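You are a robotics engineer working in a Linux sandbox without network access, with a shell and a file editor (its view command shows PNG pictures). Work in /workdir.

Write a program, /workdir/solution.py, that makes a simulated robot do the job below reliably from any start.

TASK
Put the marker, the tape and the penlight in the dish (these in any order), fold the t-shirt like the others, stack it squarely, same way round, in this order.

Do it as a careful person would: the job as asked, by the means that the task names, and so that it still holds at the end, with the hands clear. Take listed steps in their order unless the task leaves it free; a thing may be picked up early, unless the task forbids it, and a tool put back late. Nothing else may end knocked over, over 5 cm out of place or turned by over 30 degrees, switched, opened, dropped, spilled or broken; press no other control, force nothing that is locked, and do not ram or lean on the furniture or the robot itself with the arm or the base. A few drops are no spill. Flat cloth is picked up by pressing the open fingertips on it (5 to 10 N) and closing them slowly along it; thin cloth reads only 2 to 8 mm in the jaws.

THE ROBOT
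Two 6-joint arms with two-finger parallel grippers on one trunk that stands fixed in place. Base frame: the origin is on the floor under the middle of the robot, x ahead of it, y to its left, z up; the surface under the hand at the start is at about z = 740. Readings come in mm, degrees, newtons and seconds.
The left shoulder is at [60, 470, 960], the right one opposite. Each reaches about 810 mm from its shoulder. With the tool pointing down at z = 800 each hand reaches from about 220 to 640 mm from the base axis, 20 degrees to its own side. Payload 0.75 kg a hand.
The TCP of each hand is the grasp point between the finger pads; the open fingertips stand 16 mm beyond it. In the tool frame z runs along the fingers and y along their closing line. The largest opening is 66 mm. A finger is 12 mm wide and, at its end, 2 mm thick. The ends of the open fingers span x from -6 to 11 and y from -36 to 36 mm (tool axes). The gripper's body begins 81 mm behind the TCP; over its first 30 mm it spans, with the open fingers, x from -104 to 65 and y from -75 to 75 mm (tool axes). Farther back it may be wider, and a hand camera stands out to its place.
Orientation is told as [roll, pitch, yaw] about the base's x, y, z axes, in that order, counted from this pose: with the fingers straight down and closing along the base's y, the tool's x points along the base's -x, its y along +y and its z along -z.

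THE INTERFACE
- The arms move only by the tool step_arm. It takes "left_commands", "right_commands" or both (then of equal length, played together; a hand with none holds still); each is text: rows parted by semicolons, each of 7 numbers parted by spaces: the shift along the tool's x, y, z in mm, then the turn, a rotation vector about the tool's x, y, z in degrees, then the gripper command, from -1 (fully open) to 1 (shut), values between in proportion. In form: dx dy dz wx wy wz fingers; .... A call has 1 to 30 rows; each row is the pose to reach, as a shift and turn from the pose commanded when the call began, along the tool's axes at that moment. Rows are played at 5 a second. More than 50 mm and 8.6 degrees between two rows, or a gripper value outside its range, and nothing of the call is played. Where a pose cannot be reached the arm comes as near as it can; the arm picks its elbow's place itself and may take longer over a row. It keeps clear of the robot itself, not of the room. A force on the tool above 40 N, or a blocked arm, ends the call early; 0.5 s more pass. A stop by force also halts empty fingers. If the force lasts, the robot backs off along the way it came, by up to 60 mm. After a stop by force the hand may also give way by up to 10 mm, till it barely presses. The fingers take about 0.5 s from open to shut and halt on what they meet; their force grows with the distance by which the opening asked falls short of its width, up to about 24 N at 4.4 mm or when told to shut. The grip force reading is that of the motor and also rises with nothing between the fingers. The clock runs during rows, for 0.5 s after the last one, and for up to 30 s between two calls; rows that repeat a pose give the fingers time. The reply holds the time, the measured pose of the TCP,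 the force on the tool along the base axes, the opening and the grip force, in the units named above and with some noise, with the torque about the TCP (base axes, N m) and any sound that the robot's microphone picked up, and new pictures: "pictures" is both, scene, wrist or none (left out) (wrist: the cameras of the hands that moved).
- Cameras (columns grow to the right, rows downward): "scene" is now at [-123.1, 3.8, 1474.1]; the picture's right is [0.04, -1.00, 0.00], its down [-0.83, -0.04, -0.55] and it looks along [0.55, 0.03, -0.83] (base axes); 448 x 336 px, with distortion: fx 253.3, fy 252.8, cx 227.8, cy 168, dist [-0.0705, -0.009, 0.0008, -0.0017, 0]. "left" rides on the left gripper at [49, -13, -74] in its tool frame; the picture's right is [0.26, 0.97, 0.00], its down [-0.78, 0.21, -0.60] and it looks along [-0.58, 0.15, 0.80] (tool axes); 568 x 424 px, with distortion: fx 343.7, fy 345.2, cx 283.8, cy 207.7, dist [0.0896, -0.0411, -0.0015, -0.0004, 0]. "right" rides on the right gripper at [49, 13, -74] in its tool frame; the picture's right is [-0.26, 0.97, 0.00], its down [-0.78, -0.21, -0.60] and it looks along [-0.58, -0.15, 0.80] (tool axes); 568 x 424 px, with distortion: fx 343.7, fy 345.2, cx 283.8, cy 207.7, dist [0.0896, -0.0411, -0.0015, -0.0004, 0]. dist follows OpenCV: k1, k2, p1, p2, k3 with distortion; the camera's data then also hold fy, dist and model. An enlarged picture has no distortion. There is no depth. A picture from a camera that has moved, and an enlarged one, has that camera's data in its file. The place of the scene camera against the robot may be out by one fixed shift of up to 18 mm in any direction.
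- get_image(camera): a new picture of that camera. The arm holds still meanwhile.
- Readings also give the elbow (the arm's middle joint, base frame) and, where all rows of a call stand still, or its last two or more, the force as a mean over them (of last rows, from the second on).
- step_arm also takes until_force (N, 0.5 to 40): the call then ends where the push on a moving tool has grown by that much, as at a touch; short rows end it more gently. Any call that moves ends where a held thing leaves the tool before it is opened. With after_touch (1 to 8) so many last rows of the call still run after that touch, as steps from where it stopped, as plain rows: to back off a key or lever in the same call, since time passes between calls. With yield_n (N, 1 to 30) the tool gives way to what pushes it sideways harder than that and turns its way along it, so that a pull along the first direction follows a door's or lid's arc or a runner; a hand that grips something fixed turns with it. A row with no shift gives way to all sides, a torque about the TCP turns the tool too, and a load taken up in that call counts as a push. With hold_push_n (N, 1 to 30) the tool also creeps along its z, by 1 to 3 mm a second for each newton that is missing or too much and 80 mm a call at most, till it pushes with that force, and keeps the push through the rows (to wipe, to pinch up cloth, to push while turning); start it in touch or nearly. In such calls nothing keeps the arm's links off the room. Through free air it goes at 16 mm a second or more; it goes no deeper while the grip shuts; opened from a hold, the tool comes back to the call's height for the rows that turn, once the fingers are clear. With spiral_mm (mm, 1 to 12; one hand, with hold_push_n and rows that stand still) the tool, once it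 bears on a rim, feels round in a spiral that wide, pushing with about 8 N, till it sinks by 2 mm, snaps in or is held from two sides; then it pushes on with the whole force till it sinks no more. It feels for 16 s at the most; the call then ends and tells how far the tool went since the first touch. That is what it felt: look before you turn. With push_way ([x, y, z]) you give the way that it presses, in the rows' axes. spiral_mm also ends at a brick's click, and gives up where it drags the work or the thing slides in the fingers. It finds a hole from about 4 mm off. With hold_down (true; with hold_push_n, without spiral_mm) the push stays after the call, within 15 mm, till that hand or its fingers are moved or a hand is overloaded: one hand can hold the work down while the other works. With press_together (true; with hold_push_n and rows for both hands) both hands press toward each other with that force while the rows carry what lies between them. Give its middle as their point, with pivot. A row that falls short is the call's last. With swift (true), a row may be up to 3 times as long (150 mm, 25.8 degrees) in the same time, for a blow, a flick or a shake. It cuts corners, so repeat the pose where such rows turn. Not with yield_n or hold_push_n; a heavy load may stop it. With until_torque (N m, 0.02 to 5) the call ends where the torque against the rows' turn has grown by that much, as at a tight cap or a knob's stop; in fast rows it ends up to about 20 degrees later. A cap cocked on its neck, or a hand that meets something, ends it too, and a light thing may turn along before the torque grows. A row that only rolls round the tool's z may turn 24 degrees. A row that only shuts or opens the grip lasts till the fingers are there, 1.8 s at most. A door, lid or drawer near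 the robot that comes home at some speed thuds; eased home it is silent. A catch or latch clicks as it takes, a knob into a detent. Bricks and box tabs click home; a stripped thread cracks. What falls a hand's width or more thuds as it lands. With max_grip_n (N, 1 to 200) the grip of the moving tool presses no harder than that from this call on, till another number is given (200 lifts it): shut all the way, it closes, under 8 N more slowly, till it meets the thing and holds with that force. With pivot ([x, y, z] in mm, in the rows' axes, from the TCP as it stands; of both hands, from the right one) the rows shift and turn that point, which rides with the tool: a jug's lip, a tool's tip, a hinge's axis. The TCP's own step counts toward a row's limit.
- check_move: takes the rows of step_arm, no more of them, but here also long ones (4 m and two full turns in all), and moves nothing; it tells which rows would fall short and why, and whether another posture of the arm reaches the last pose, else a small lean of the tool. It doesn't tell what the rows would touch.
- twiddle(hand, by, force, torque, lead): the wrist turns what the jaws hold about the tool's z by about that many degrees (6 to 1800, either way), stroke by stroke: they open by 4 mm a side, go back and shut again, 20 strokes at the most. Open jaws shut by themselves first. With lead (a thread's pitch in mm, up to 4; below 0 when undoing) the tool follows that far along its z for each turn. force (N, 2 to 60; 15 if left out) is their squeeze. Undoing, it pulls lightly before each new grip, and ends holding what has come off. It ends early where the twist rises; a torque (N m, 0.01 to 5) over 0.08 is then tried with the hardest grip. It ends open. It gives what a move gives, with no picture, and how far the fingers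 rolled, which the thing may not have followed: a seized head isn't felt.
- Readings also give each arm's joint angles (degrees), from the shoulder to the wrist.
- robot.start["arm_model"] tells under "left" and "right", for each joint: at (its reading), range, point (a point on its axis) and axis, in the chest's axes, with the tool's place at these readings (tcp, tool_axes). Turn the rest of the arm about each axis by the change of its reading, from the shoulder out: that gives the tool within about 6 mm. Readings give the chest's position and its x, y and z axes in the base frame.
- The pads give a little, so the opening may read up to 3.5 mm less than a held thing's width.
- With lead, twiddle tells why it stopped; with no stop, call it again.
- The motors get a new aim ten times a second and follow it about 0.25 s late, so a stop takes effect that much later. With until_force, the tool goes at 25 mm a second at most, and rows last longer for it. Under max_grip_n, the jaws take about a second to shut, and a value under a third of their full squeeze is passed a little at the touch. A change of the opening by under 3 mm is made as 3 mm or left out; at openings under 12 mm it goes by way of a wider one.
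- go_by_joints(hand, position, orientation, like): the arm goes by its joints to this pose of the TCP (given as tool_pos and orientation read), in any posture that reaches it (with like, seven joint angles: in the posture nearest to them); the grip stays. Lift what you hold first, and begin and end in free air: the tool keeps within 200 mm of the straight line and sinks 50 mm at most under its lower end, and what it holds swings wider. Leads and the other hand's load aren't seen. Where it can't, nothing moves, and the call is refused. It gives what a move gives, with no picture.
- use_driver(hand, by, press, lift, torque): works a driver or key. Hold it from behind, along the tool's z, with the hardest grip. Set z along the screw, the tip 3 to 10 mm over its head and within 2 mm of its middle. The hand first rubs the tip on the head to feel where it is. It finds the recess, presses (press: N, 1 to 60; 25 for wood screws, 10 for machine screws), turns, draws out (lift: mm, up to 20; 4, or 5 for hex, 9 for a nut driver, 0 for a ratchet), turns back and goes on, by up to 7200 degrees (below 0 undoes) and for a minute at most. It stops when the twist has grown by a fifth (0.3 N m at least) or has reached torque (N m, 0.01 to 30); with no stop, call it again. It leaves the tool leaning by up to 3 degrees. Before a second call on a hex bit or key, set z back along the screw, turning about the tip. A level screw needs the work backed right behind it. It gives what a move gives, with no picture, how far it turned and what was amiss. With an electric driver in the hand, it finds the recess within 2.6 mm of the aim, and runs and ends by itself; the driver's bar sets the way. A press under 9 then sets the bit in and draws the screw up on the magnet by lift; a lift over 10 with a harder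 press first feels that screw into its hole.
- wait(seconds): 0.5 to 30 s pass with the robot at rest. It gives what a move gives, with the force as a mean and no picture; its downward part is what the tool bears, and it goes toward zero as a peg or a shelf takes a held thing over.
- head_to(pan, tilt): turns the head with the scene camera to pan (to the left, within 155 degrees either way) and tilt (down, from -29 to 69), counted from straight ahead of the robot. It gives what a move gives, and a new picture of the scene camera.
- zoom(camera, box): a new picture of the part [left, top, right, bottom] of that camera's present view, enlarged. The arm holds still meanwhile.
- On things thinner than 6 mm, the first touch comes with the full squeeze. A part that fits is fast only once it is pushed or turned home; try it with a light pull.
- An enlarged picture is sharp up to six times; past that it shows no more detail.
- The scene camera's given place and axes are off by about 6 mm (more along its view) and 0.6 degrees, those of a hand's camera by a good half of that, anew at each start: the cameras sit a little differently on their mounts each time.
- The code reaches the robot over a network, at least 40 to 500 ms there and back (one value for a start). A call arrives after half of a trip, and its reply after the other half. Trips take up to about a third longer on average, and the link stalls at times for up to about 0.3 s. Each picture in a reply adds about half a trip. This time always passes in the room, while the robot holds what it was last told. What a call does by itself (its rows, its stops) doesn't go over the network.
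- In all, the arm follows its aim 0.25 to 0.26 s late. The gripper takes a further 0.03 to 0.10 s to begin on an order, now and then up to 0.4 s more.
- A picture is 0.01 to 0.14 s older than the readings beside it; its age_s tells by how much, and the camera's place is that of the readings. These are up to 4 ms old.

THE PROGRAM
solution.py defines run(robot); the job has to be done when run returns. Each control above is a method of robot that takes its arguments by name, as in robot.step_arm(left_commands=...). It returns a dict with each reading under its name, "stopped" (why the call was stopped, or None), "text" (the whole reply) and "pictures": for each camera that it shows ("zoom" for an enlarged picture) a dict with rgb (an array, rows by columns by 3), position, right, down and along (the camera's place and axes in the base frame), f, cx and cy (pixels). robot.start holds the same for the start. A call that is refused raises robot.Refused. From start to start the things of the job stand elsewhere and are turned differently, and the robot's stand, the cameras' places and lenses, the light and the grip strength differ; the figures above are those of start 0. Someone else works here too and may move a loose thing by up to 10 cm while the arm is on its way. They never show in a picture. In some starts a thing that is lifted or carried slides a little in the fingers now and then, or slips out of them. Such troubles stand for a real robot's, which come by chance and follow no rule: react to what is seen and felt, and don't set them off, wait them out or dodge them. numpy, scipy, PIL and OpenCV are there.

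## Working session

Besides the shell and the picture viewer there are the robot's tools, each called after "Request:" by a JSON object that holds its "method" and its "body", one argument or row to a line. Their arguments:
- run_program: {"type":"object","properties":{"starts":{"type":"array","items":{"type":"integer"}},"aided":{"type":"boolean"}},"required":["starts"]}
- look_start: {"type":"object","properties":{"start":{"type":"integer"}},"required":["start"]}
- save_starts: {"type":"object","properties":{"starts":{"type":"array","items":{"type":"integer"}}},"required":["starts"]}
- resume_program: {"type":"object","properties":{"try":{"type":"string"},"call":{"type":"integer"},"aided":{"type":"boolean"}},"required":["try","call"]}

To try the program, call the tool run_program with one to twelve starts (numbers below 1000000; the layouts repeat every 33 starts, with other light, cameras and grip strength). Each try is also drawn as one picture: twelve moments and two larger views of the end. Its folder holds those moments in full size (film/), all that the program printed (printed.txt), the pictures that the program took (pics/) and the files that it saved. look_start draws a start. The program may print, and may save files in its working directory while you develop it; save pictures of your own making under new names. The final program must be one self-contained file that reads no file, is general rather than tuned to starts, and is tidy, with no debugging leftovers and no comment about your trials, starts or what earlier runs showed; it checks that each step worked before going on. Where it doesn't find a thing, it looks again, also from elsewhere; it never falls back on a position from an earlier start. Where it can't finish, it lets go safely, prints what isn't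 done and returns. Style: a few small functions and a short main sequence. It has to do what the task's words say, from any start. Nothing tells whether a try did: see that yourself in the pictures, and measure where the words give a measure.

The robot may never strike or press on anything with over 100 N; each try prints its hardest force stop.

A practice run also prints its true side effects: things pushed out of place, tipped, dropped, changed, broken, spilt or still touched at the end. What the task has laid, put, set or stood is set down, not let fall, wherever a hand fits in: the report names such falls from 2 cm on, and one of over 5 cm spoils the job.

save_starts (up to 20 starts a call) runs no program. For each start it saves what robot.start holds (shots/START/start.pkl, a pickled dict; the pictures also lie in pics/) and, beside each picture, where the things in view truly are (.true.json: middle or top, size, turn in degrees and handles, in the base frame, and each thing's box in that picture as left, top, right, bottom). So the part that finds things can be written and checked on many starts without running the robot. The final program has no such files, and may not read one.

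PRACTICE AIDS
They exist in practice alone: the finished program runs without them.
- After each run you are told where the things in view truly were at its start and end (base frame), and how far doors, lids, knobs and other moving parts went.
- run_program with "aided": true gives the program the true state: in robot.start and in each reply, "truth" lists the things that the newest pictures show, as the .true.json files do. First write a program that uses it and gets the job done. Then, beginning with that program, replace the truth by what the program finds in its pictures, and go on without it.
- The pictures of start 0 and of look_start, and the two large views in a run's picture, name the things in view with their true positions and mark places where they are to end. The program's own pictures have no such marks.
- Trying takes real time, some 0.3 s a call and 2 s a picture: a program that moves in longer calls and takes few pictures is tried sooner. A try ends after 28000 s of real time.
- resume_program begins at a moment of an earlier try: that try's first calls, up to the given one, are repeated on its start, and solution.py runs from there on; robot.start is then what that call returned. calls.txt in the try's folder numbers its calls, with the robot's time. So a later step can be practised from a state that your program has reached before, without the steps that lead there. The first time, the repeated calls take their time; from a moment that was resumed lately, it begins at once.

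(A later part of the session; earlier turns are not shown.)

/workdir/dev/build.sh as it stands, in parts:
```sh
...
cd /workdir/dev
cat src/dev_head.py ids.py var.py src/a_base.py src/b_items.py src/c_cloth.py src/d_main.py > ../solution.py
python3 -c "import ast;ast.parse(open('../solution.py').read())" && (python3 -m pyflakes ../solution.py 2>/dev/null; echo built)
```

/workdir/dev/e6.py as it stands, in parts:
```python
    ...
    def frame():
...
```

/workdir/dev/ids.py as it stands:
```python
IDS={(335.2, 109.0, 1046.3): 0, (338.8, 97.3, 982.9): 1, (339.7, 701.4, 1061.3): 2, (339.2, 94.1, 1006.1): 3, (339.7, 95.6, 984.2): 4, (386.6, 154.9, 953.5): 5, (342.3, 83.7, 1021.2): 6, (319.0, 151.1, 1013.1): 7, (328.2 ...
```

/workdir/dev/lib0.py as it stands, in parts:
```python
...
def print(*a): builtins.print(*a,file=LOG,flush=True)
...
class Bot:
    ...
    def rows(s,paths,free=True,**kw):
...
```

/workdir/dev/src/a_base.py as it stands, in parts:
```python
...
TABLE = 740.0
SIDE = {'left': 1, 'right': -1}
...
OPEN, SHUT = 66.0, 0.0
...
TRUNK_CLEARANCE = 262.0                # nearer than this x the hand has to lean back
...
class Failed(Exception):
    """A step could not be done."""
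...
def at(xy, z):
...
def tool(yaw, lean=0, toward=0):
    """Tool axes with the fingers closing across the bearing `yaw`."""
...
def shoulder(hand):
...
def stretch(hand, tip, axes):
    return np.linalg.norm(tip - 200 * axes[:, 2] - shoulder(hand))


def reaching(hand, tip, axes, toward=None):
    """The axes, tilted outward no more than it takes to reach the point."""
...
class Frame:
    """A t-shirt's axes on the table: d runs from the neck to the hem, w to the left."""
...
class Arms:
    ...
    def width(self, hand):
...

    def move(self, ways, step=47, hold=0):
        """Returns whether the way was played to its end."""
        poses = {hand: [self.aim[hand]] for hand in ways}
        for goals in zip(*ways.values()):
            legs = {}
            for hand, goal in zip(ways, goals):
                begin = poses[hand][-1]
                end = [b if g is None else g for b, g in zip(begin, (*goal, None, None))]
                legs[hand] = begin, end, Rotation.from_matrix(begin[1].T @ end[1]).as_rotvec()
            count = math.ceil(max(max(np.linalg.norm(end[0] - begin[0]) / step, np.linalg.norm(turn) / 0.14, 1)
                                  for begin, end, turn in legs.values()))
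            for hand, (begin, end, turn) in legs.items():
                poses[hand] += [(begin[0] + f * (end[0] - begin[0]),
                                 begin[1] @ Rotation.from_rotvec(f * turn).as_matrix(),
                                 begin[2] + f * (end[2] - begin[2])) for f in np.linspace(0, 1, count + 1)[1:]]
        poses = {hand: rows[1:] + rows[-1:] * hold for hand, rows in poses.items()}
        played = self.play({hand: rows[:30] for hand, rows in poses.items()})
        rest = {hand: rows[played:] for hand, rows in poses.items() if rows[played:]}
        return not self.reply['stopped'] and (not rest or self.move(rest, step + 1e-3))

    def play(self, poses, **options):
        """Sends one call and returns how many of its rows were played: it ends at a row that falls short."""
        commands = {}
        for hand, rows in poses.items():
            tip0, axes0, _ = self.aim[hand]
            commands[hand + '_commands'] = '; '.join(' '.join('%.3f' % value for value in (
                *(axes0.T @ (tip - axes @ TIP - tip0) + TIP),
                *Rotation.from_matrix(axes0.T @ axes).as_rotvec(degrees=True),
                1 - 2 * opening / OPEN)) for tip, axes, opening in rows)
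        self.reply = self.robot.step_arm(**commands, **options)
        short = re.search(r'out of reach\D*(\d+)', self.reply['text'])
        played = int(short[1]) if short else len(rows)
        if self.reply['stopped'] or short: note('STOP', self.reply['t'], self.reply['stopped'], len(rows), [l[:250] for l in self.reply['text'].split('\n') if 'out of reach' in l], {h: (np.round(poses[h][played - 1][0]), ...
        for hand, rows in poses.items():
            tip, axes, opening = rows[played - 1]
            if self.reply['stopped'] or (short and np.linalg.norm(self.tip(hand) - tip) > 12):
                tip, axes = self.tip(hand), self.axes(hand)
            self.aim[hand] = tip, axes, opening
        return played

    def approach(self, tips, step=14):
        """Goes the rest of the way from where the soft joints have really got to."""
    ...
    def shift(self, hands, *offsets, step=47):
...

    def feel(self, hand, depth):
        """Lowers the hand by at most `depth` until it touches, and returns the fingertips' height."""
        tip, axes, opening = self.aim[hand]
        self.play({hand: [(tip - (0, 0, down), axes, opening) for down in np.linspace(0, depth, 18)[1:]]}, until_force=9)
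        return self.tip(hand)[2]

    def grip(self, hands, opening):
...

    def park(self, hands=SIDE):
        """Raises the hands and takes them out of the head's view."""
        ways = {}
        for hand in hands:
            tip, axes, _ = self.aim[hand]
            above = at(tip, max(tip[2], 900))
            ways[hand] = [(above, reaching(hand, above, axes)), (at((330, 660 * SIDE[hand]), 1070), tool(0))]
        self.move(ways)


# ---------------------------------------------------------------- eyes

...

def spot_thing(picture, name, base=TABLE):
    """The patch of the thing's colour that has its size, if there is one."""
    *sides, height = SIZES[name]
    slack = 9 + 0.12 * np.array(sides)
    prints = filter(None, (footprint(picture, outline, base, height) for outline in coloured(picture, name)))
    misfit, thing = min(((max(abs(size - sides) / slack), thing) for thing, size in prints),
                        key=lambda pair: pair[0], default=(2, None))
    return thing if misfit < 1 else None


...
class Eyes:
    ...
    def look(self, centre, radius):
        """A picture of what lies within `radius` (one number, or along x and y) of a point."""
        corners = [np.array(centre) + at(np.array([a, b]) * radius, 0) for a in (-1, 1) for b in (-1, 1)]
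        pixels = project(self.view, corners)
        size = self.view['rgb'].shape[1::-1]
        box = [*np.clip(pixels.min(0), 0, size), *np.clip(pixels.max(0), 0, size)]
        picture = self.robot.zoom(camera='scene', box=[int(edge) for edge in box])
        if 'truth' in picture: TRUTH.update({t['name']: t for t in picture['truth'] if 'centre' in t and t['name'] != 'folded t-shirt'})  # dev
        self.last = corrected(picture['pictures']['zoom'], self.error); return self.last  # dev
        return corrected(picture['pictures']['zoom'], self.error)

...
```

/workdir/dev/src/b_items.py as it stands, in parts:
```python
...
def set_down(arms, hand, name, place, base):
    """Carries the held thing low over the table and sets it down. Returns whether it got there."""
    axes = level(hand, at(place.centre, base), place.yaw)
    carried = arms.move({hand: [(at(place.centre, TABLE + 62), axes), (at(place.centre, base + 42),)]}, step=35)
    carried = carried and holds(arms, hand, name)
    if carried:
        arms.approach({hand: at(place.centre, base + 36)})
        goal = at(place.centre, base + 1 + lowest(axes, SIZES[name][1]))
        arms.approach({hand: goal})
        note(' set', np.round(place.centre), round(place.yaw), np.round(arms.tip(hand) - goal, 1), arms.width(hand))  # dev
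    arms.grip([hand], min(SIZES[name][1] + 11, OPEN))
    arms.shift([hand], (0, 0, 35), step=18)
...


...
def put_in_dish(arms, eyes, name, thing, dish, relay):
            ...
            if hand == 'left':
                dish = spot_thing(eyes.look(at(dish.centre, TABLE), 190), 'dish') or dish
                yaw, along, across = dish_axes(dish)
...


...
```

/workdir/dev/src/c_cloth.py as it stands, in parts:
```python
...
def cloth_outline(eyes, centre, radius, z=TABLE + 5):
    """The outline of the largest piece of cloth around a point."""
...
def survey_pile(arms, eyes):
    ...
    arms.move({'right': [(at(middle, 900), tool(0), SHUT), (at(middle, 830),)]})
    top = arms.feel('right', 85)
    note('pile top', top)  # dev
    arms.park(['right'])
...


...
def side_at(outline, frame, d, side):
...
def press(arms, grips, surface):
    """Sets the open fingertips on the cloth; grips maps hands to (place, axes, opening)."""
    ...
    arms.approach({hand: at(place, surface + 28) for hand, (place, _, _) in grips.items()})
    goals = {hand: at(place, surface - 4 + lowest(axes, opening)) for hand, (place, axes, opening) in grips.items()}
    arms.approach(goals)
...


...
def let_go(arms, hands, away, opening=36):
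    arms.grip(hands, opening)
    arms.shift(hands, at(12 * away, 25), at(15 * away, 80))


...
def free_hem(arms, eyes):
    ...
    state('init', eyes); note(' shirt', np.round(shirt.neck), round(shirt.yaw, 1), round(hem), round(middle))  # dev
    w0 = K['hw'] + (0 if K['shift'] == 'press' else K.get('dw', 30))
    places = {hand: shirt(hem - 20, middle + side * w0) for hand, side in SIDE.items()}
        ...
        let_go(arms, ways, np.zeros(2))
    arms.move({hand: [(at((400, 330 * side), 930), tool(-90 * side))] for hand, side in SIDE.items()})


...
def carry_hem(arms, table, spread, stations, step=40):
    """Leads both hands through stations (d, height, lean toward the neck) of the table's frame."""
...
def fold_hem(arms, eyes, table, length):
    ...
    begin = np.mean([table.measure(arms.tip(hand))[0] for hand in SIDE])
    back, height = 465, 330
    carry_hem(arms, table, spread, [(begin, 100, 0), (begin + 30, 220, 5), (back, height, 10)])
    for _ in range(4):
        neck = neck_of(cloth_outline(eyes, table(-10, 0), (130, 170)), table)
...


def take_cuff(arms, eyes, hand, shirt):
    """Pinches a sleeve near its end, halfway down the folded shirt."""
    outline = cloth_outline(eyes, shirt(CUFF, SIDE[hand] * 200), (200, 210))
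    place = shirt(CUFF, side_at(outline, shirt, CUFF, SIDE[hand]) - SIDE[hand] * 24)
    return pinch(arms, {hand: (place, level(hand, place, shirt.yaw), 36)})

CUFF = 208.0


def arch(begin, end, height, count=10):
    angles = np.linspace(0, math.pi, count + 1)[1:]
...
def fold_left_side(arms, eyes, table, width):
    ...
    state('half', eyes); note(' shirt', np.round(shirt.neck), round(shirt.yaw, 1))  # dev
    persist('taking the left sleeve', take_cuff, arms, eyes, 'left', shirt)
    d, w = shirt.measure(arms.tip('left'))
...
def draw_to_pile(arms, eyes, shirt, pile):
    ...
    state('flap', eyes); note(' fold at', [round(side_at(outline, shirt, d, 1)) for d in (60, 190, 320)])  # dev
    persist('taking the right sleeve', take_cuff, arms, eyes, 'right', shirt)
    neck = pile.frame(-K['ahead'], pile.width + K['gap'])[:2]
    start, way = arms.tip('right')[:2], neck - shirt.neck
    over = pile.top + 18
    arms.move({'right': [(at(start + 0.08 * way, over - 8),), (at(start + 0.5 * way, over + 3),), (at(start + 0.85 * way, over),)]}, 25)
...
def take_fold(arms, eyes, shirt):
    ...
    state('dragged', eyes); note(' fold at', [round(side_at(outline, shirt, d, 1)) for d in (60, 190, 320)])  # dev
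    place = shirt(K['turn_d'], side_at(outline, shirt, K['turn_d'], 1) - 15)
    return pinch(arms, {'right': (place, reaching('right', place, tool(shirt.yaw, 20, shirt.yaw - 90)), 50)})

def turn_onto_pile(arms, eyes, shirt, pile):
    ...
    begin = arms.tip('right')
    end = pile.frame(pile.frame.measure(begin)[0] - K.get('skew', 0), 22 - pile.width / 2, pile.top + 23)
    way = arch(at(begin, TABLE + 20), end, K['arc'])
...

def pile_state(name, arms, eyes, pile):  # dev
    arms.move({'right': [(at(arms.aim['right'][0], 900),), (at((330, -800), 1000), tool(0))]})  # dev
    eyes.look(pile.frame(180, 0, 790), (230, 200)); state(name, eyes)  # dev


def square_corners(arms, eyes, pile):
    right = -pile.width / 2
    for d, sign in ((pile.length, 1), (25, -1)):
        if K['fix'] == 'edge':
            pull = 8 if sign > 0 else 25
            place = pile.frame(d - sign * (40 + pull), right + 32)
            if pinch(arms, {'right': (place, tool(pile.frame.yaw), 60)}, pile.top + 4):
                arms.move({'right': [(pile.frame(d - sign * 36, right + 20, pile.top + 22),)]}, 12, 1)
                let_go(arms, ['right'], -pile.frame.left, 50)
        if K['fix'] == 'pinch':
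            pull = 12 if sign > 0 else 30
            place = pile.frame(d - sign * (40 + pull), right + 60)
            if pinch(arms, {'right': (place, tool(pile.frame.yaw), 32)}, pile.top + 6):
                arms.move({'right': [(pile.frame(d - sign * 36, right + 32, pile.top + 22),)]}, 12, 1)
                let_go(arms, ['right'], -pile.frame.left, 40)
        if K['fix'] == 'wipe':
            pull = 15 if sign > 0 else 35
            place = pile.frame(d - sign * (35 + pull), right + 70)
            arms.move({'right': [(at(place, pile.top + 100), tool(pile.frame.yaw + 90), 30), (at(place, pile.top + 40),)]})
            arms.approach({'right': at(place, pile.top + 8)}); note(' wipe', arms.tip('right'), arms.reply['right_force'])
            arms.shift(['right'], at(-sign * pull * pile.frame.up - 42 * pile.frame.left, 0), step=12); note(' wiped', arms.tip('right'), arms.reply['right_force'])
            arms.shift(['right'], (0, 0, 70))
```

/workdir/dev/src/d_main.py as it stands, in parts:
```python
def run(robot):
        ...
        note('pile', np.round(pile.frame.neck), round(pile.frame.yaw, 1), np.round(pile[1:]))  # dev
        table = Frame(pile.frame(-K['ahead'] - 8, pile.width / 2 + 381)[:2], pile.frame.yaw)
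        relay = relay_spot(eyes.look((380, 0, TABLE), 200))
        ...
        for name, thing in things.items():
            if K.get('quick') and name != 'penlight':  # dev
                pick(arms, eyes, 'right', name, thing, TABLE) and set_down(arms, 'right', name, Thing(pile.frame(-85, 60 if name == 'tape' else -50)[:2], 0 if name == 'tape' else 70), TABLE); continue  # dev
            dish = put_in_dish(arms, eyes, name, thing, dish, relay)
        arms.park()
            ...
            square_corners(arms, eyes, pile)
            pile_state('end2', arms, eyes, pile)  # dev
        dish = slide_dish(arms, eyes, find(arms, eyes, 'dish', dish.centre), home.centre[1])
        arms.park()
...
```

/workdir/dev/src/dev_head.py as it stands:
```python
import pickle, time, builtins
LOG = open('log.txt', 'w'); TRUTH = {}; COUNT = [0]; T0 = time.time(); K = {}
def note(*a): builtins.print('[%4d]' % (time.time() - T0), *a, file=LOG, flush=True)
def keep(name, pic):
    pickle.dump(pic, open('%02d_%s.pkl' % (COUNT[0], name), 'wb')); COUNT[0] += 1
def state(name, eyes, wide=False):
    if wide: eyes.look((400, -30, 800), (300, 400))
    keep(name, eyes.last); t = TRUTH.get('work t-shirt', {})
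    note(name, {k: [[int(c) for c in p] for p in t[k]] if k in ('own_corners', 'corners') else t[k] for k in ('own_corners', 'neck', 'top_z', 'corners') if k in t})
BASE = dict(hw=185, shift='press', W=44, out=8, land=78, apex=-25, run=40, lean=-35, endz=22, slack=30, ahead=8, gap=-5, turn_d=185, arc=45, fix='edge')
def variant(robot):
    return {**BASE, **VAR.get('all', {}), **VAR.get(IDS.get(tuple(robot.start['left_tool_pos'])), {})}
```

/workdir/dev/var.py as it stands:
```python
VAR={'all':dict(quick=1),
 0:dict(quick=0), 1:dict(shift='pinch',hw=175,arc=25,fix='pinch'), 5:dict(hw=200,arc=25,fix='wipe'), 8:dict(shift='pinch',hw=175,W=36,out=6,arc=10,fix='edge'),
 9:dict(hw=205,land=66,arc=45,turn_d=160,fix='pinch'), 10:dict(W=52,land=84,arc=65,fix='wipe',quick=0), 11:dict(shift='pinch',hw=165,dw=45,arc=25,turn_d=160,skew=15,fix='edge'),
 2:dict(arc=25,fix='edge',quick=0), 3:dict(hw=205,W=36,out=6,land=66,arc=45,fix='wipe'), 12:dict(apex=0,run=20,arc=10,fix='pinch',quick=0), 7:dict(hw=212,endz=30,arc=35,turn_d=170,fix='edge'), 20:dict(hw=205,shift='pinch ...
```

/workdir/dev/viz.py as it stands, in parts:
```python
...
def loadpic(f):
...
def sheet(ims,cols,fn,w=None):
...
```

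View /workdir/dev/out/b.png

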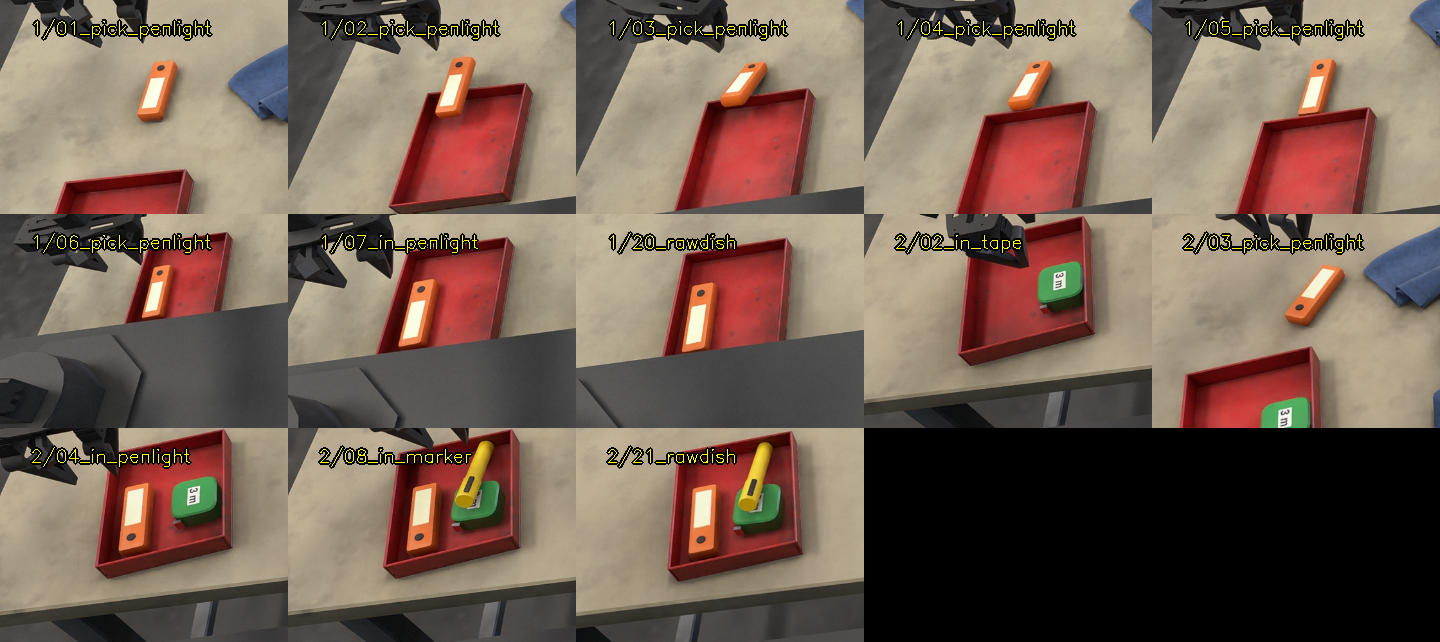

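```bash
cd /workdir/dev; grep -h -A6 "  hem " ../runs/014_start{0,1,5,8,9,10,11,12,2,7,20}/log.txt | grep pinch | cut -c1-80; python3 - <<'E'
from viz import *
ims=[]
for s in (10,20):
    f=glob.glob(f'../runs/014_start{s}/*_end.pkl')[0]
    p=loadpic(f); print(p['rgb'].shape); ims.append(cv2.resize(p['rgb'],(720,int(720*p['rgb'].shape[0]/p['rgb'].shape[1])),interpolation=cv2.INTER_CUBIC))
sheet(ims,2,'out/b.png')
E
```

```text
[ 619]  pinch {'left': 3.2, 'right': 3.0} t 162.1
[ 689]  pinch {'left': 2.4, 'right': 2.7} t 204.7
[ 401]  pinch {'left': 3.6, 'right': 4.3} t 126.5
[ 653]  pinch {'left': 2.9, 'right': 2.9} t 144.3
[ 534]  pinch {'left': 3.6, 'right': 3.3} t 165.6
[ 557]  pinch {'left': 3.4, 'right': 3.4} t 170.1
[ 719]  pinch {'left': 3.6, 'right': 3.0} t 158.4
[ 646]  pinch {'left': 3.3, 'right': 3.0} t 182.1
[ 542]  pinch {'left': 3.7, 'right': 3.4} t 175.5
[ 380]  pinch {'left': 3.1, 'right': 3.6} t 149.7
[ 677]  pinch {'left': 3.6, 'right': 2.7} t 201.0
(333, 448, 3)
(333, 448, 3)
```

View /workdir/dev/out/b.png

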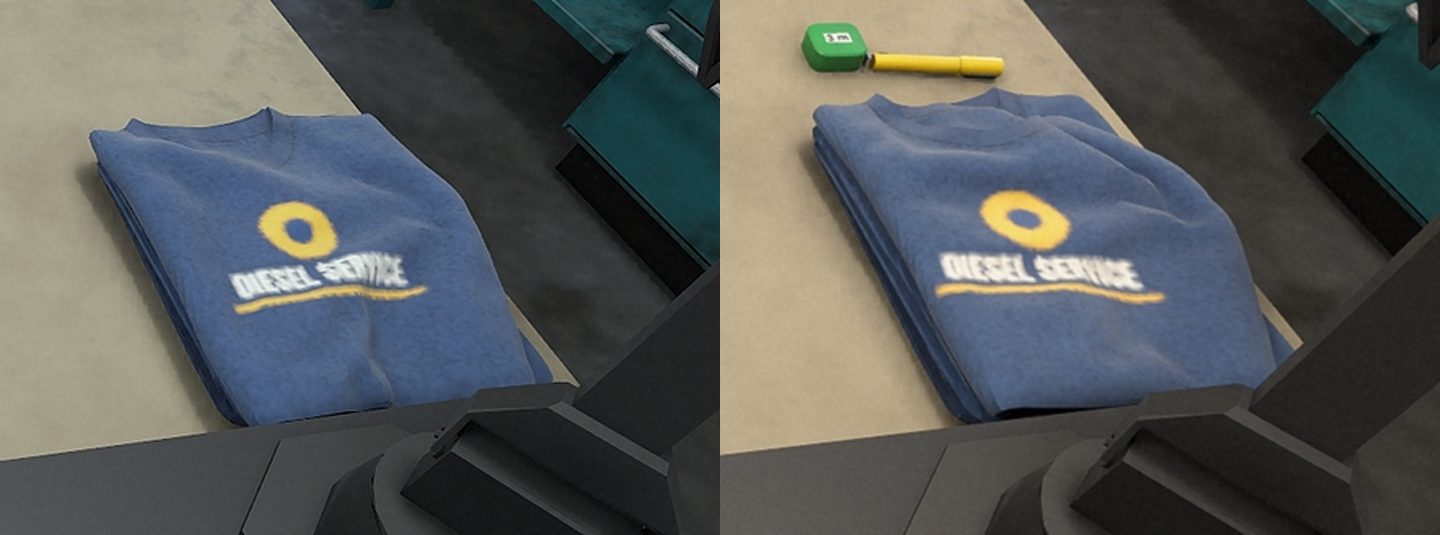

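```bash
cd /workdir/dev; cp -r src src_014; python3 - <<'E'
import re
def sub(f,a,b):
    s=open(f).read(); assert s.count(a)==1,(f,a,s.count(a)); open(f,'w').write(s.replace(a,b))
A='src/a_base.py';B='src/b_items.py';C='src/c_cloth.py';D='src/d_main.py'
s=open(A).read()
i=s.index('    def move(self, ways'); j=s.index('    def play(self')
s=s[:i]+'''    def plan(self, ways, step):
        """Rows that lead through the way points, as many for one hand as for the other."""
        poses = {hand: [self.aim[hand]] for hand in ways}
        for goals in zip(*ways.values()):
            legs = {}
            for hand, goal in zip(ways, goals):
                begin = poses[hand][-1]
                end = [b if g is None else g for b, g in zip(begin, (*goal, None, None))]
                legs[hand] = begin, end, Rotation.from_matrix(begin[1].T @ end[1]).as_rotvec()
            count = math.ceil(max(max(np.linalg.norm(end[0] - begin[0]) / step, np.linalg.norm(turn) / 0.14, 1)
                                  for begin, end, turn in legs.values()) - 1e-6)
            for hand, (begin, end, turn) in legs.items():
                poses[hand] += [(begin[0] + f * (end[0] - begin[0]),
                                 begin[1] @ Rotation.from_rotvec(f * turn).as_matrix(),
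                                 begin[2] + f * (end[2] - begin[2])) for f in np.linspace(0, 1, count + 1)[1:]]
        return {hand: rows[1:] for hand, rows in poses.items()}

    def move(self, ways, step=47, hold=0):
        """Returns whether the way was played to its end; rows that fall short are passed over."""
        ways = {hand: rows + rows[-1:] * hold for hand, rows in self.plan(ways, step).items()}
        for _ in range(8):
            poses = self.plan(ways, step)
            played = self.play({hand: rows[:30] for hand, rows in poses.items()})
            ways = {hand: rows[played:] for hand, rows in poses.items() if rows[played:]}
            if self.reply['stopped'] or not ways:
                break
        return not self.reply['stopped'] and not ways

'''+s[j:]
open(A,'w').write(s)
sub(A,'''    def feel(self, hand, depth):
        """Lowers the hand by at most `depth` until it touches, and returns the fingertips' height."""
        tip, axes, opening = self.aim[hand]
        self.play({hand: [(tip - (0, 0, down), axes, opening) for down in np.linspace(0, depth, 18)[1:]]}, until_force=9)
        return self.tip(hand)[2]
''','''    def feel(self, offsets, force):
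        """Moves the hands slowly by their offsets until the push on one has grown by `force`."""
        ways = {hand: [(self.aim[hand][0] + offset,)] for hand, offset in offsets.items()}
        self.play(self.plan(ways, 5), until_force=force)
''')
s=open(A).read()
i=s.index('    def park(self'); j=s.index('# ---------------------------------------------------------------- eyes')
s=s[:i]+'''    def rise(self, hands, *offsets):
        """Like shift, but the empty hands tilt outward where they would come near full stretch."""
        return self.move({hand: [(self.aim[hand][0] + offset, reaching(hand, self.aim[hand][0] + offset, self.aim[hand][1]))
                                 for offset in offsets] for hand in hands})

    def park(self, hands=SIDE):
        """Raises the hands and takes them out of the head's view."""
        for _ in range(3):
            ways = {}
            for hand in hands:
                tip, axes, _ = self.aim[hand]
                above = at(tip + 0.08 * (shoulder(hand) - tip), max(tip[2], 900))
                ways[hand] = [(above, reaching(hand, above, axes)), (at((330, 660 * SIDE[hand]), 1070), tool(0))]
            if self.move(ways):
                return
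        raise Failed('the hands could not be taken clear')


'''+s[j:]
open(A,'w').write(s)
sub(A,"np.linalg.norm(tip - 200 * axes[:, 2] - shoulder(hand))","np.linalg.norm(tip - 208 * axes[:, 2] - shoulder(hand))")
sub(A,"TRUTH.update({t['name']: t for t in picture['truth'] if 'centre' in t and t['name'] != 'folded t-shirt'})","truths(picture)")
sub(A,"def spot_thing(picture, name, base=TABLE):","def spot_thing(picture, name, base=TABLE, tolerance=1.0):")
sub(A,"return thing if misfit < 1 else None","return thing if misfit < tolerance else None")
sub(B,"'dish') or dish","'dish', tolerance=0.4) or dish")
sub(B,"TABLE + 62","TABLE + 56")
sub(C,"""    top = arms.feel('right', 85)
""","""    arms.feel({'right': (0, 0, -85)}, 9)
    top = arms.tip('right')[2]
""")
sub(C,"surface - 4 + lowest","surface - 2.5 + lowest")
sub(C,"    arms.shift(hands, at(12 * away, 25), at(15 * away, 80))","    arms.rise(hands, at(12 * away, 25), at(10 * away, 80))")
s=open(C).read()
i=s.index("    w0 = K['hw']"); j=s.index("    arms.move({hand: [(at((400, 330")
s=s[:i]+'''    places = {hand: shirt(hem - 20, middle + side * K['hw']) for hand, side in SIDE.items()}
    ways = {hand: TRUNK_CLEARANCE + 37 - place[0] for hand, place in places.items() if place[0] < TRUNK_CLEARANCE + 20}
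    if not ways:
        return
    press(arms, {hand: (places[hand], tool(shirt.yaw, 18, 180), 40) for hand in ways}, TABLE)
    arms.move({hand: [(arms.aim[hand][0] + (way, 0, 0),)] for hand, way in ways.items()}, step=15, hold=1)
    arms.shift(ways, (0, 0, 70))
'''+s[j:]
open(C,'w').write(s)
sub(C,"""    back, height = 465, 330
    carry_hem(arms, table, spread, [(begin, 100, 0), (begin + 30, 220, 5), (back, height, 10)])
    for _ in range(4):""","""    back, height = K['back'], 330
    carry_hem(arms, table, spread, [(begin, 100, 0), (begin + 30, 220, 5), (back, height, 10)])
    if K['taut'] == 'force':  # dev
        arms.feel({hand: at(side * 32 * table.left, 0) for hand, side in SIDE.items()}, K['tf'])
        note(' taut', round(spread), round(np.linalg.norm(arms.tip('left') - arms.tip('right')) / 2), arms.reply['left_force'], arms.reply['right_force'])  # dev
        spread = np.linalg.norm(arms.tip('left') - arms.tip('right')) / 2 - K['relax']
    else:  # dev
        spread += K['taut']  # dev
    carry_hem(arms, table, spread, [(back, height, 10)])
    for _ in range(4):""")
sub(C,'''def take_cuff(arms, eyes, hand, shirt):
    """Pinches a sleeve near its end, halfway down the folded shirt."""
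    outline = cloth_outline(eyes, shirt(CUFF, SIDE[hand] * 200), (200, 210))
    place = shirt(CUFF, side_at(outline, shirt, CUFF, SIDE[hand]) - SIDE[hand] * 24)''','''def take_cuff(arms, eyes, hand, shirt, d):
    """Pinches a sleeve near its end."""
    outline = cloth_outline(eyes, shirt(d, SIDE[hand] * 200), (200, 210))
    place = shirt(d, side_at(outline, shirt, d, SIDE[hand]) - SIDE[hand] * 24)''')
sub(C,"CUFF = 208.0\n\n\n","")
sub(C,"take_cuff, arms, eyes, 'left', shirt)","take_cuff, arms, eyes, 'left', shirt, K['cuff_l'])")
sub(C,"take_cuff, arms, eyes, 'right', shirt)","take_cuff, arms, eyes, 'right', shirt, K['cuff_r'])")
sub(C,"start, way = arms.tip('right')[:2], neck - shirt.neck","start, way = arms.tip('right')[:2], neck - shirt.neck\n    note(' way', np.round(way))  # dev")
sub(C,"side_at(outline, shirt, K['turn_d'], 1) - 15)","side_at(outline, shirt, K['turn_d'], 1) - K['tw'] / 2 + 10)")
sub(C,"shirt.yaw - 90)), 50)})","shirt.yaw - 90)), K['tw'])})")
sub(C,"22 - pile.width / 2, pile.top + 23)","K['endw'] - pile.width / 2, pile.top + K['endh'])")
s=open(C).read()
i=s.index("def pile_state")
s=s[:i]+'''def pile_state(name, arms, eyes, pile):  # dev
    arms.move({'right': [(at(arms.aim['right'][0], 900),)]})  # dev
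    for k, (yaw, y) in enumerate(((90, -190), (-90, -10)) if name in ('end', 'pile0') else ((90, -190),)):  # dev
        for j, d in enumerate((160, 210)):  # dev
            arms.move({'right': [(pile.frame(d, y, 1010), tool(yaw, 40, yaw + 180), OPEN)]}, hold=1)  # dev
            keep('w%s%d%d' % (name, k, j), arms.robot.get_image(camera='right')['pictures']['right'])  # dev
    arms.move({'right': [(at((330, -800), 1000), tool(0))]})  # dev
    eyes.look(pile.frame(180, 0, 790), (230, 200)); state(name, eyes)  # dev


def square_corners(arms, eyes, pile):
    for turn in range(2):
        done = 0
        for d, sign in ((pile.length + 4, 1), (25, -1)):
            goal = pile.frame(d, -pile.width / 2)[:2]
            corner = min((np.array(c[:2]) for c in TRUTH['work t-shirt']['corners']), key=lambda c: np.linalg.norm(c - goal))
            way = goal - corner
            note(' corner', sign, corner, np.round(way))
            if np.linalg.norm(way) < 20 or np.linalg.norm(way) > 110:
                continue
            done += 1
            place = corner + K['inset'] * (pile.frame.left + sign * pile.frame.up)
            axes = tool(pile.frame.yaw + sign * K['fyaw'])
            arms.move({'right': [(at(place, pile.top + 110), axes, K['fw']), (at(place, pile.top + 55),)]})
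            arms.approach({'right': at(place, pile.top + 35)})
            arms.feel({'right': (0, 0, -36)}, K['ff'])
            z = arms.tip('right')[2]
            arms.move({'right': [(arms.tip('right') - (0, 0, 3),)]})
            arms.grip(['right'], SHUT)
            note(' felt', round(z - pile.top), arms.width('right'), arms.reply['right_force'])
            arms.shift(['right'], (0, 0, 18), at(way * 1.0, 18), at(way * 1.15, 12), step=12)
            let_go(arms, ['right'], way / np.linalg.norm(way), K['fw'])
        if not done:
            break
        pile_state('end%d' % (turn + 2), arms, eyes, pile)  # dev
'''
open(C,'w').write(s)
sub(D,"            pile_state('end2', arms, eyes, pile)  # dev\n","")
sub(D,"table = Frame(pile.frame(-K['ahead'] - 8,","pile_state('pile0', arms, eyes, pile); arms.park()  # dev\n        table = Frame(pile.frame(-K['ahead'] - K['more'],")
s=open(D).read()
i=s.index("            if K.get('quick')"); j=s.index("            dish = put_in_dish")
open(D,'w').write(s[:i]+s[j:])
open('src/dev_head.py','w').write('''import pickle, time, builtins
LOG = open('log.txt', 'w'); TRUTH = {}; COUNT = [0]; T0 = time.time(); K = {}
def note(*a): builtins.print('[%4d]' % (time.time() - T0), *a, file=LOG, flush=True)
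def keep(name, pic):
    pickle.dump({**pic, 'TRUTH': dict(TRUTH)}, open('%02d_%s.pkl' % (COUNT[0], name), 'wb')); COUNT[0] += 1
def truths(reply):
    TRUTH.update({t['name']: t for t in reply['truth'] if 'centre' in t and t['name'] != 'folded t-shirt'})
    pile = [t for t in reply['truth'] if t['name'] == 'folded t-shirt']
    if pile: TRUTH['pile'] = [[int(c) for c in t.get('centre', t.get('top', [0]))] + [t.get('yaw')] for t in pile]
def state(name, eyes, wide=False):
    if wide: eyes.look((400, -30, 800), (300, 400))
    keep(name, eyes.last); t = TRUTH.get('work t-shirt', {})
    note(name, {k[:3]: [[int(c) for c in p] for p in t[k]] if k in ('own_corners', 'corners') else t[k] for k in ('own_corners', 'neck', 'top_z', 'corners') if k in t}, TRUTH.get('pile'))
BASE = dict(hw=185, W=44, out=8, land=98, apex=-15, run=30, lean=-35, endz=22, slack=30, ahead=4, more=4, gap=-5, turn_d=180, arc=65, back=430, taut='force', tf=8, relax=2,
            cuff_l=208, cuff_r=178, tw=50, endw=22, endh=23, inset=45, fyaw=0, fw=34, ff=7)
def variant(robot):
    return {**BASE, **VAR.get('all', {}), **VAR.get(IDS.get(tuple(robot.start['left_tool_pos'])), {})}
''')
open('var.py','w').write('''VAR={0:dict(), 1:dict(taut=10,tw=40,fyaw=45), 5:dict(tf=5,arc=80,fyaw=-45), 8:dict(hw=175,W=38,out=6,tw=40,arc=55,inset=35),
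 9:dict(hw=195,cuff_r=165,arc=65,fyaw=90), 10:dict(W=52,taut=0,cuff_r=190,fw=46), 11:dict(hw=175,taut=16,arc=95,inset=55),
 2:dict(tw=36,endh=30,fyaw=45,inset=35), 3:dict(apex=0,run=20,tw=62,fyaw=-45,fw=46), 12:dict(apex=0,run=20,tf=12,turn_d=170,ff=12), 7:dict(hw=200,turn_d=190,arc=75,endh=30,fyaw=90,inset=35), 20:dict(W=38,out=6,tw=40,cuff_l=190,slack=40,arc=75)}
''')
E
./build.sh; grep -n "" mock.py | head -60; python3 - <<'E'
import json,glob
t=json.load(open(glob.glob('/workdir/shots/0/pics/*scene.true.json')[0]))
for x in (t if isinstance(t,list) else t.get('things',t)):
    if 'shirt' in str(x)[:60]: print(x)
E
```

```text
built
1:import os,sys,pickle,numpy as np
2:os.makedirs('/tmp/mock',exist_ok=True); os.chdir('/tmp/mock')
3:src=open('/workdir/solution.py').read(); G={}; exec(src,G)
4:from scipy.spatial.transform import Rotation as Rot
5:import inspect
6:R11='/workdir/runs/011_start0/'; D=pickle.load(open('/workdir/runs/012_start6/data.pkl','rb'))
7:class M:
8:    Refused=Exception
9:    def __init__(s,sid):
10:        s.start=pickle.load(open(f'/workdir/shots/{sid}/start.pkl','rb')); s.s=dict(s.start,stopped=None,text=''); s.n=0
11:    def head_to(s,**k): return {'pictures':{'scene':D['scene']}}
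12:    def step_arm(s,until_force=None,**k):
13:        s.s=dict(s.s); s.n+=1
14:        for key,t in k.items():
15:            h=key[:-9]; rows=np.array([[float(x) for x in r.split()] for r in t.split(';')]); assert len(rows)<=30
16:            a=np.vstack([np.zeros(7),rows]); assert np.linalg.norm(np.diff(a[:,:3],axis=0),axis=1).max()<=50,rows
17:            r=Rot.from_rotvec(a[:,3:6],degrees=True); assert np.degrees((r[:-1].inv()*r[1:]).magnitude()).max()<8.6
18:            R=Rot.from_euler('xyz',s.s[h+'_orientation'],degrees=True).as_matrix()@G['DOWN']
19:            p=np.array(s.s[h+'_tool_pos'])+R@rows[-1,:3]
20:            if until_force: p[2]=793
21:            s.s[h+'_tool_pos']=p.tolist(); s.s[h+'_orientation']=Rot.from_matrix(R@r[-1].as_matrix()@G['DOWN']).as_euler('xyz',degrees=True).tolist(); s.s[h+'_width']=max(3,(1-rows[-1,6])*33)
22:            s.s['t']+=len(rows)/5/len(k)+.3
23:        return s.s
24:    def zoom(s,camera,box):
25:        st=[f.function for f in inspect.stack()]; assert box[2]>box[0] and box[3]>box[1],box
26:        for f,p in (('survey_pile',D['R']),('free_hem',D['M']),('take_hem',D['M']),('fold_hem','02_up2'),('fold_left_side','04_half'),('draw_to_pile','05_flap'),('turn_onto_pile','07_dragged'),('pile_state','08_end'),('square_corners','08_end')):
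27:            if f in st: return {'pictures':{'zoom':pickle.load(open(R11+p+'.pkl','rb')) if isinstance(p,str) else p}}
28:        return {'pictures':{'zoom':D['M']}}
29:G['Eyes'].calibrate=lambda *a:None
30:G['find']=lambda a,e,n,near=None:G['Thing'](np.array([300.,400]),0); G['slide_dish']=lambda a,e,d,y:d; G['put_in_dish']=lambda a,e,n,t,d,r:d; G['pick']=lambda *a:False
31:for sid in map(int,sys.argv[1:]):
32:    m=M(sid); G['run'](m); print(sid,m.n,m.s['t'])
{'name': 'work t-shirt', 'centre': [490.0, -58.0, 750.0], 'corners': [[560.0, 289.0, 745.0], [181.0, 175.0, 750.0], [252.0, -292.0, 742.0], [679.0, -398.0, 744.0]], 'top_z': 784.0, 'own_corners': [[252.0, -292.0, 742.0], [181.0, 175.0, 750.0], [569.0, 280.0, 747.0], [679.0, -398.0, 744.0]], 'lies_open': 0.73, 'neck': [723.0, -59.0, 742.0], 'box': [160, 94, 337, 202]}
```

```bash
cd /workdir/dev; python3 - <<'E'
import json,glob
t=json.load(open(glob.glob('/workdir/shots/0/pics/*scene.true.json')[0]))
for x in (t if isinstance(t,list) else t.get('things',t)): print(str(x)[:330])
s=open('mock.py').read()
s=s.replace("if until_force: p[2]=793","if until_force and len(k)==1: p[2]=793")
s=s.replace("    def head_to","    def get_image(s,camera): return {'pictures':{camera:D['scene']}}\n    def head_to")
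s=s.replace("for sid in","G['TRUTH']['work t-shirt']={'corners':[[526, -438, 793], [191, -448, 797], [193, -677, 777], [507, -723, 799]]}\nfor sid in")
open('mock.py','w').write(s)
E
python3 mock.py 0 1 && cut -c1-150 /tmp/mock/log.txt | tail -22
```

```text
{'name': 'marker', 'centre': [273.0, -326.0, 751.0], 'size': [127.0, 20.0, 22.0], 'yaw': -13.0, 'tilt': 0, 'foot_top_z': [740.0, 762.0], 'box': [332, 173, 339, 206]}
{'name': 'dish', 'top': [314.0, 303.0, 744.0], 'size': [132.0, 162.0], 'yaw': -106.0}
{'name': 'tape', 'centre': [431.0, -345.0, 753.0], 'size': [57.0, 52.0, 26.0], 'yaw': -73.0, 'tilt': 0, 'foot_top_z': [740.0, 766.0], 'box': [321, 143, 343, 160]}
{'name': 'penlight', 'centre': [623.0, 333.0, 749.0], 'size': [96.0, 30.0, 19.0], 'yaw': 114.0, 'tilt': 0, 'foot_top_z': [740.0, 759.0], 'box': [141, 104, 166, 117]}
{'name': 'work t-shirt', 'centre': [490.0, -58.0, 750.0], 'corners': [[560.0, 289.0, 745.0], [181.0, 175.0, 750.0], [252.0, -292.0, 742.0], [679.0, -398.0, 744.0]], 'top_z': 784.0, 'own_corners': [[252.0, -292.0, 742.0], [181.0, 175.0, 750.0], [569.0, 280.0, 747.0], [679.0, -398.0, 744.0]], 'lies_open': 0.73, 'neck': [723.0, -59
{'name': 'dish', 'centre': [314.0, 303.0, 755.0], 'size': [140.0, 170.0, 30.0], 'yaw': -106.0, 'tilt': 0, 'foot_top_z': [740.0, 770.0], 'box': [112, 147, 173, 200]}
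0 119 185.70000000000002
1 118 188.90000000000006
[   0]  pinch {'right': 3} t 90.10000000000004
[   0]  way [  -7. -284.]
[   0]  drawn [ 534. -273.] 46 64 None
[   0]  drawn [ 534. -273.] 46 64 None
[   0]  drawn [ 534. -273.] 46 64 None
[   0] dragged {'cor': [[526, -438, 793], [191, -448, 797], [193, -677, 777], [507, -723, 799]]} None
[   0]  fold at [90, 94, -267]
[   0]  press {'right': ([0.0, 0.0, -0.0], 0.9)}
[   0]  press {'right': ([0.0, 0.0, -0.0], 0.9)}
[   0]  pinch {'right': 3} t 107.50000000000006
[   0] end {'cor': [[526, -438, 793], [191, -448, 797], [193, -677, 777], [507, -723, 799]]} None
[   0]  corner 1 [ 193 -677] [  7. -69.]
[   0]  felt 0 3 [0.0, -1.2, 0.9]
[   0]  corner -1 [ 507 -723] [ 36. -32.]
[   0]  felt 0 3 [0.0, -1.2, 0.9]
[   0] end2 {'cor': [[526, -438, 793], [191, -448, 797], [193, -677, 777], [507, -723, 799]]} None
[   0]  corner 1 [ 193 -677] [  7. -69.]
[   0]  felt 0 3 [0.0, -1.2, 0.9]
[   0]  corner -1 [ 507 -723] [ 36. -32.]
[   0]  felt 0 3 [0.0, -1.2, 0.9]
[   0] end3 {'cor': [[526, -438, 793], [191, -448, 797], [193, -677, 777], [507, -723, 799]]} None
[   0] done 188.90000000000006
```

```bash
cd /workdir/dev; python3 - <<'E'
import json,glob,pickle
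names={}
for f in glob.glob('/workdir/shots/*/pics/*.true.json'):
    t=json.load(open(f))
    for x in (t if isinstance(t,list) else t.get('things',t)): names.setdefault(x['name'],x)
for n,x in names.items():
    if n not in('marker','tape','penlight','dish','work t-shirt'): print(x)
print(list(names))
E
grep -rl "folded t-shirt" /workdir/runs/0{08,09,10,11,12}*/ 2>/dev/null | head -3; grep -h -m2 "folded t" /workdir/runs/0*/printed.txt /workdir/runs/0*/log.txt 2>/dev/null | cut -c1-500 | head -4
```

```text
{'name': 'folded t-shirt', 'centre': [382.0, -586.0, 769.0], 'size': [286.0, 372.0, 20.0], 'yaw': -89.0, 'tilt': 0, 'foot_top_z': [760.0, 779.0], 'box': [331, 122, 427, 198]}
['marker', 'dish', 'tape', 'penlight', 'work t-shirt', 'folded t-shirt']
/workdir/runs/012_start12/data.pkl
/workdir/runs/012_start13/data.pkl
/workdir/runs/012_start17/data.pkl
```

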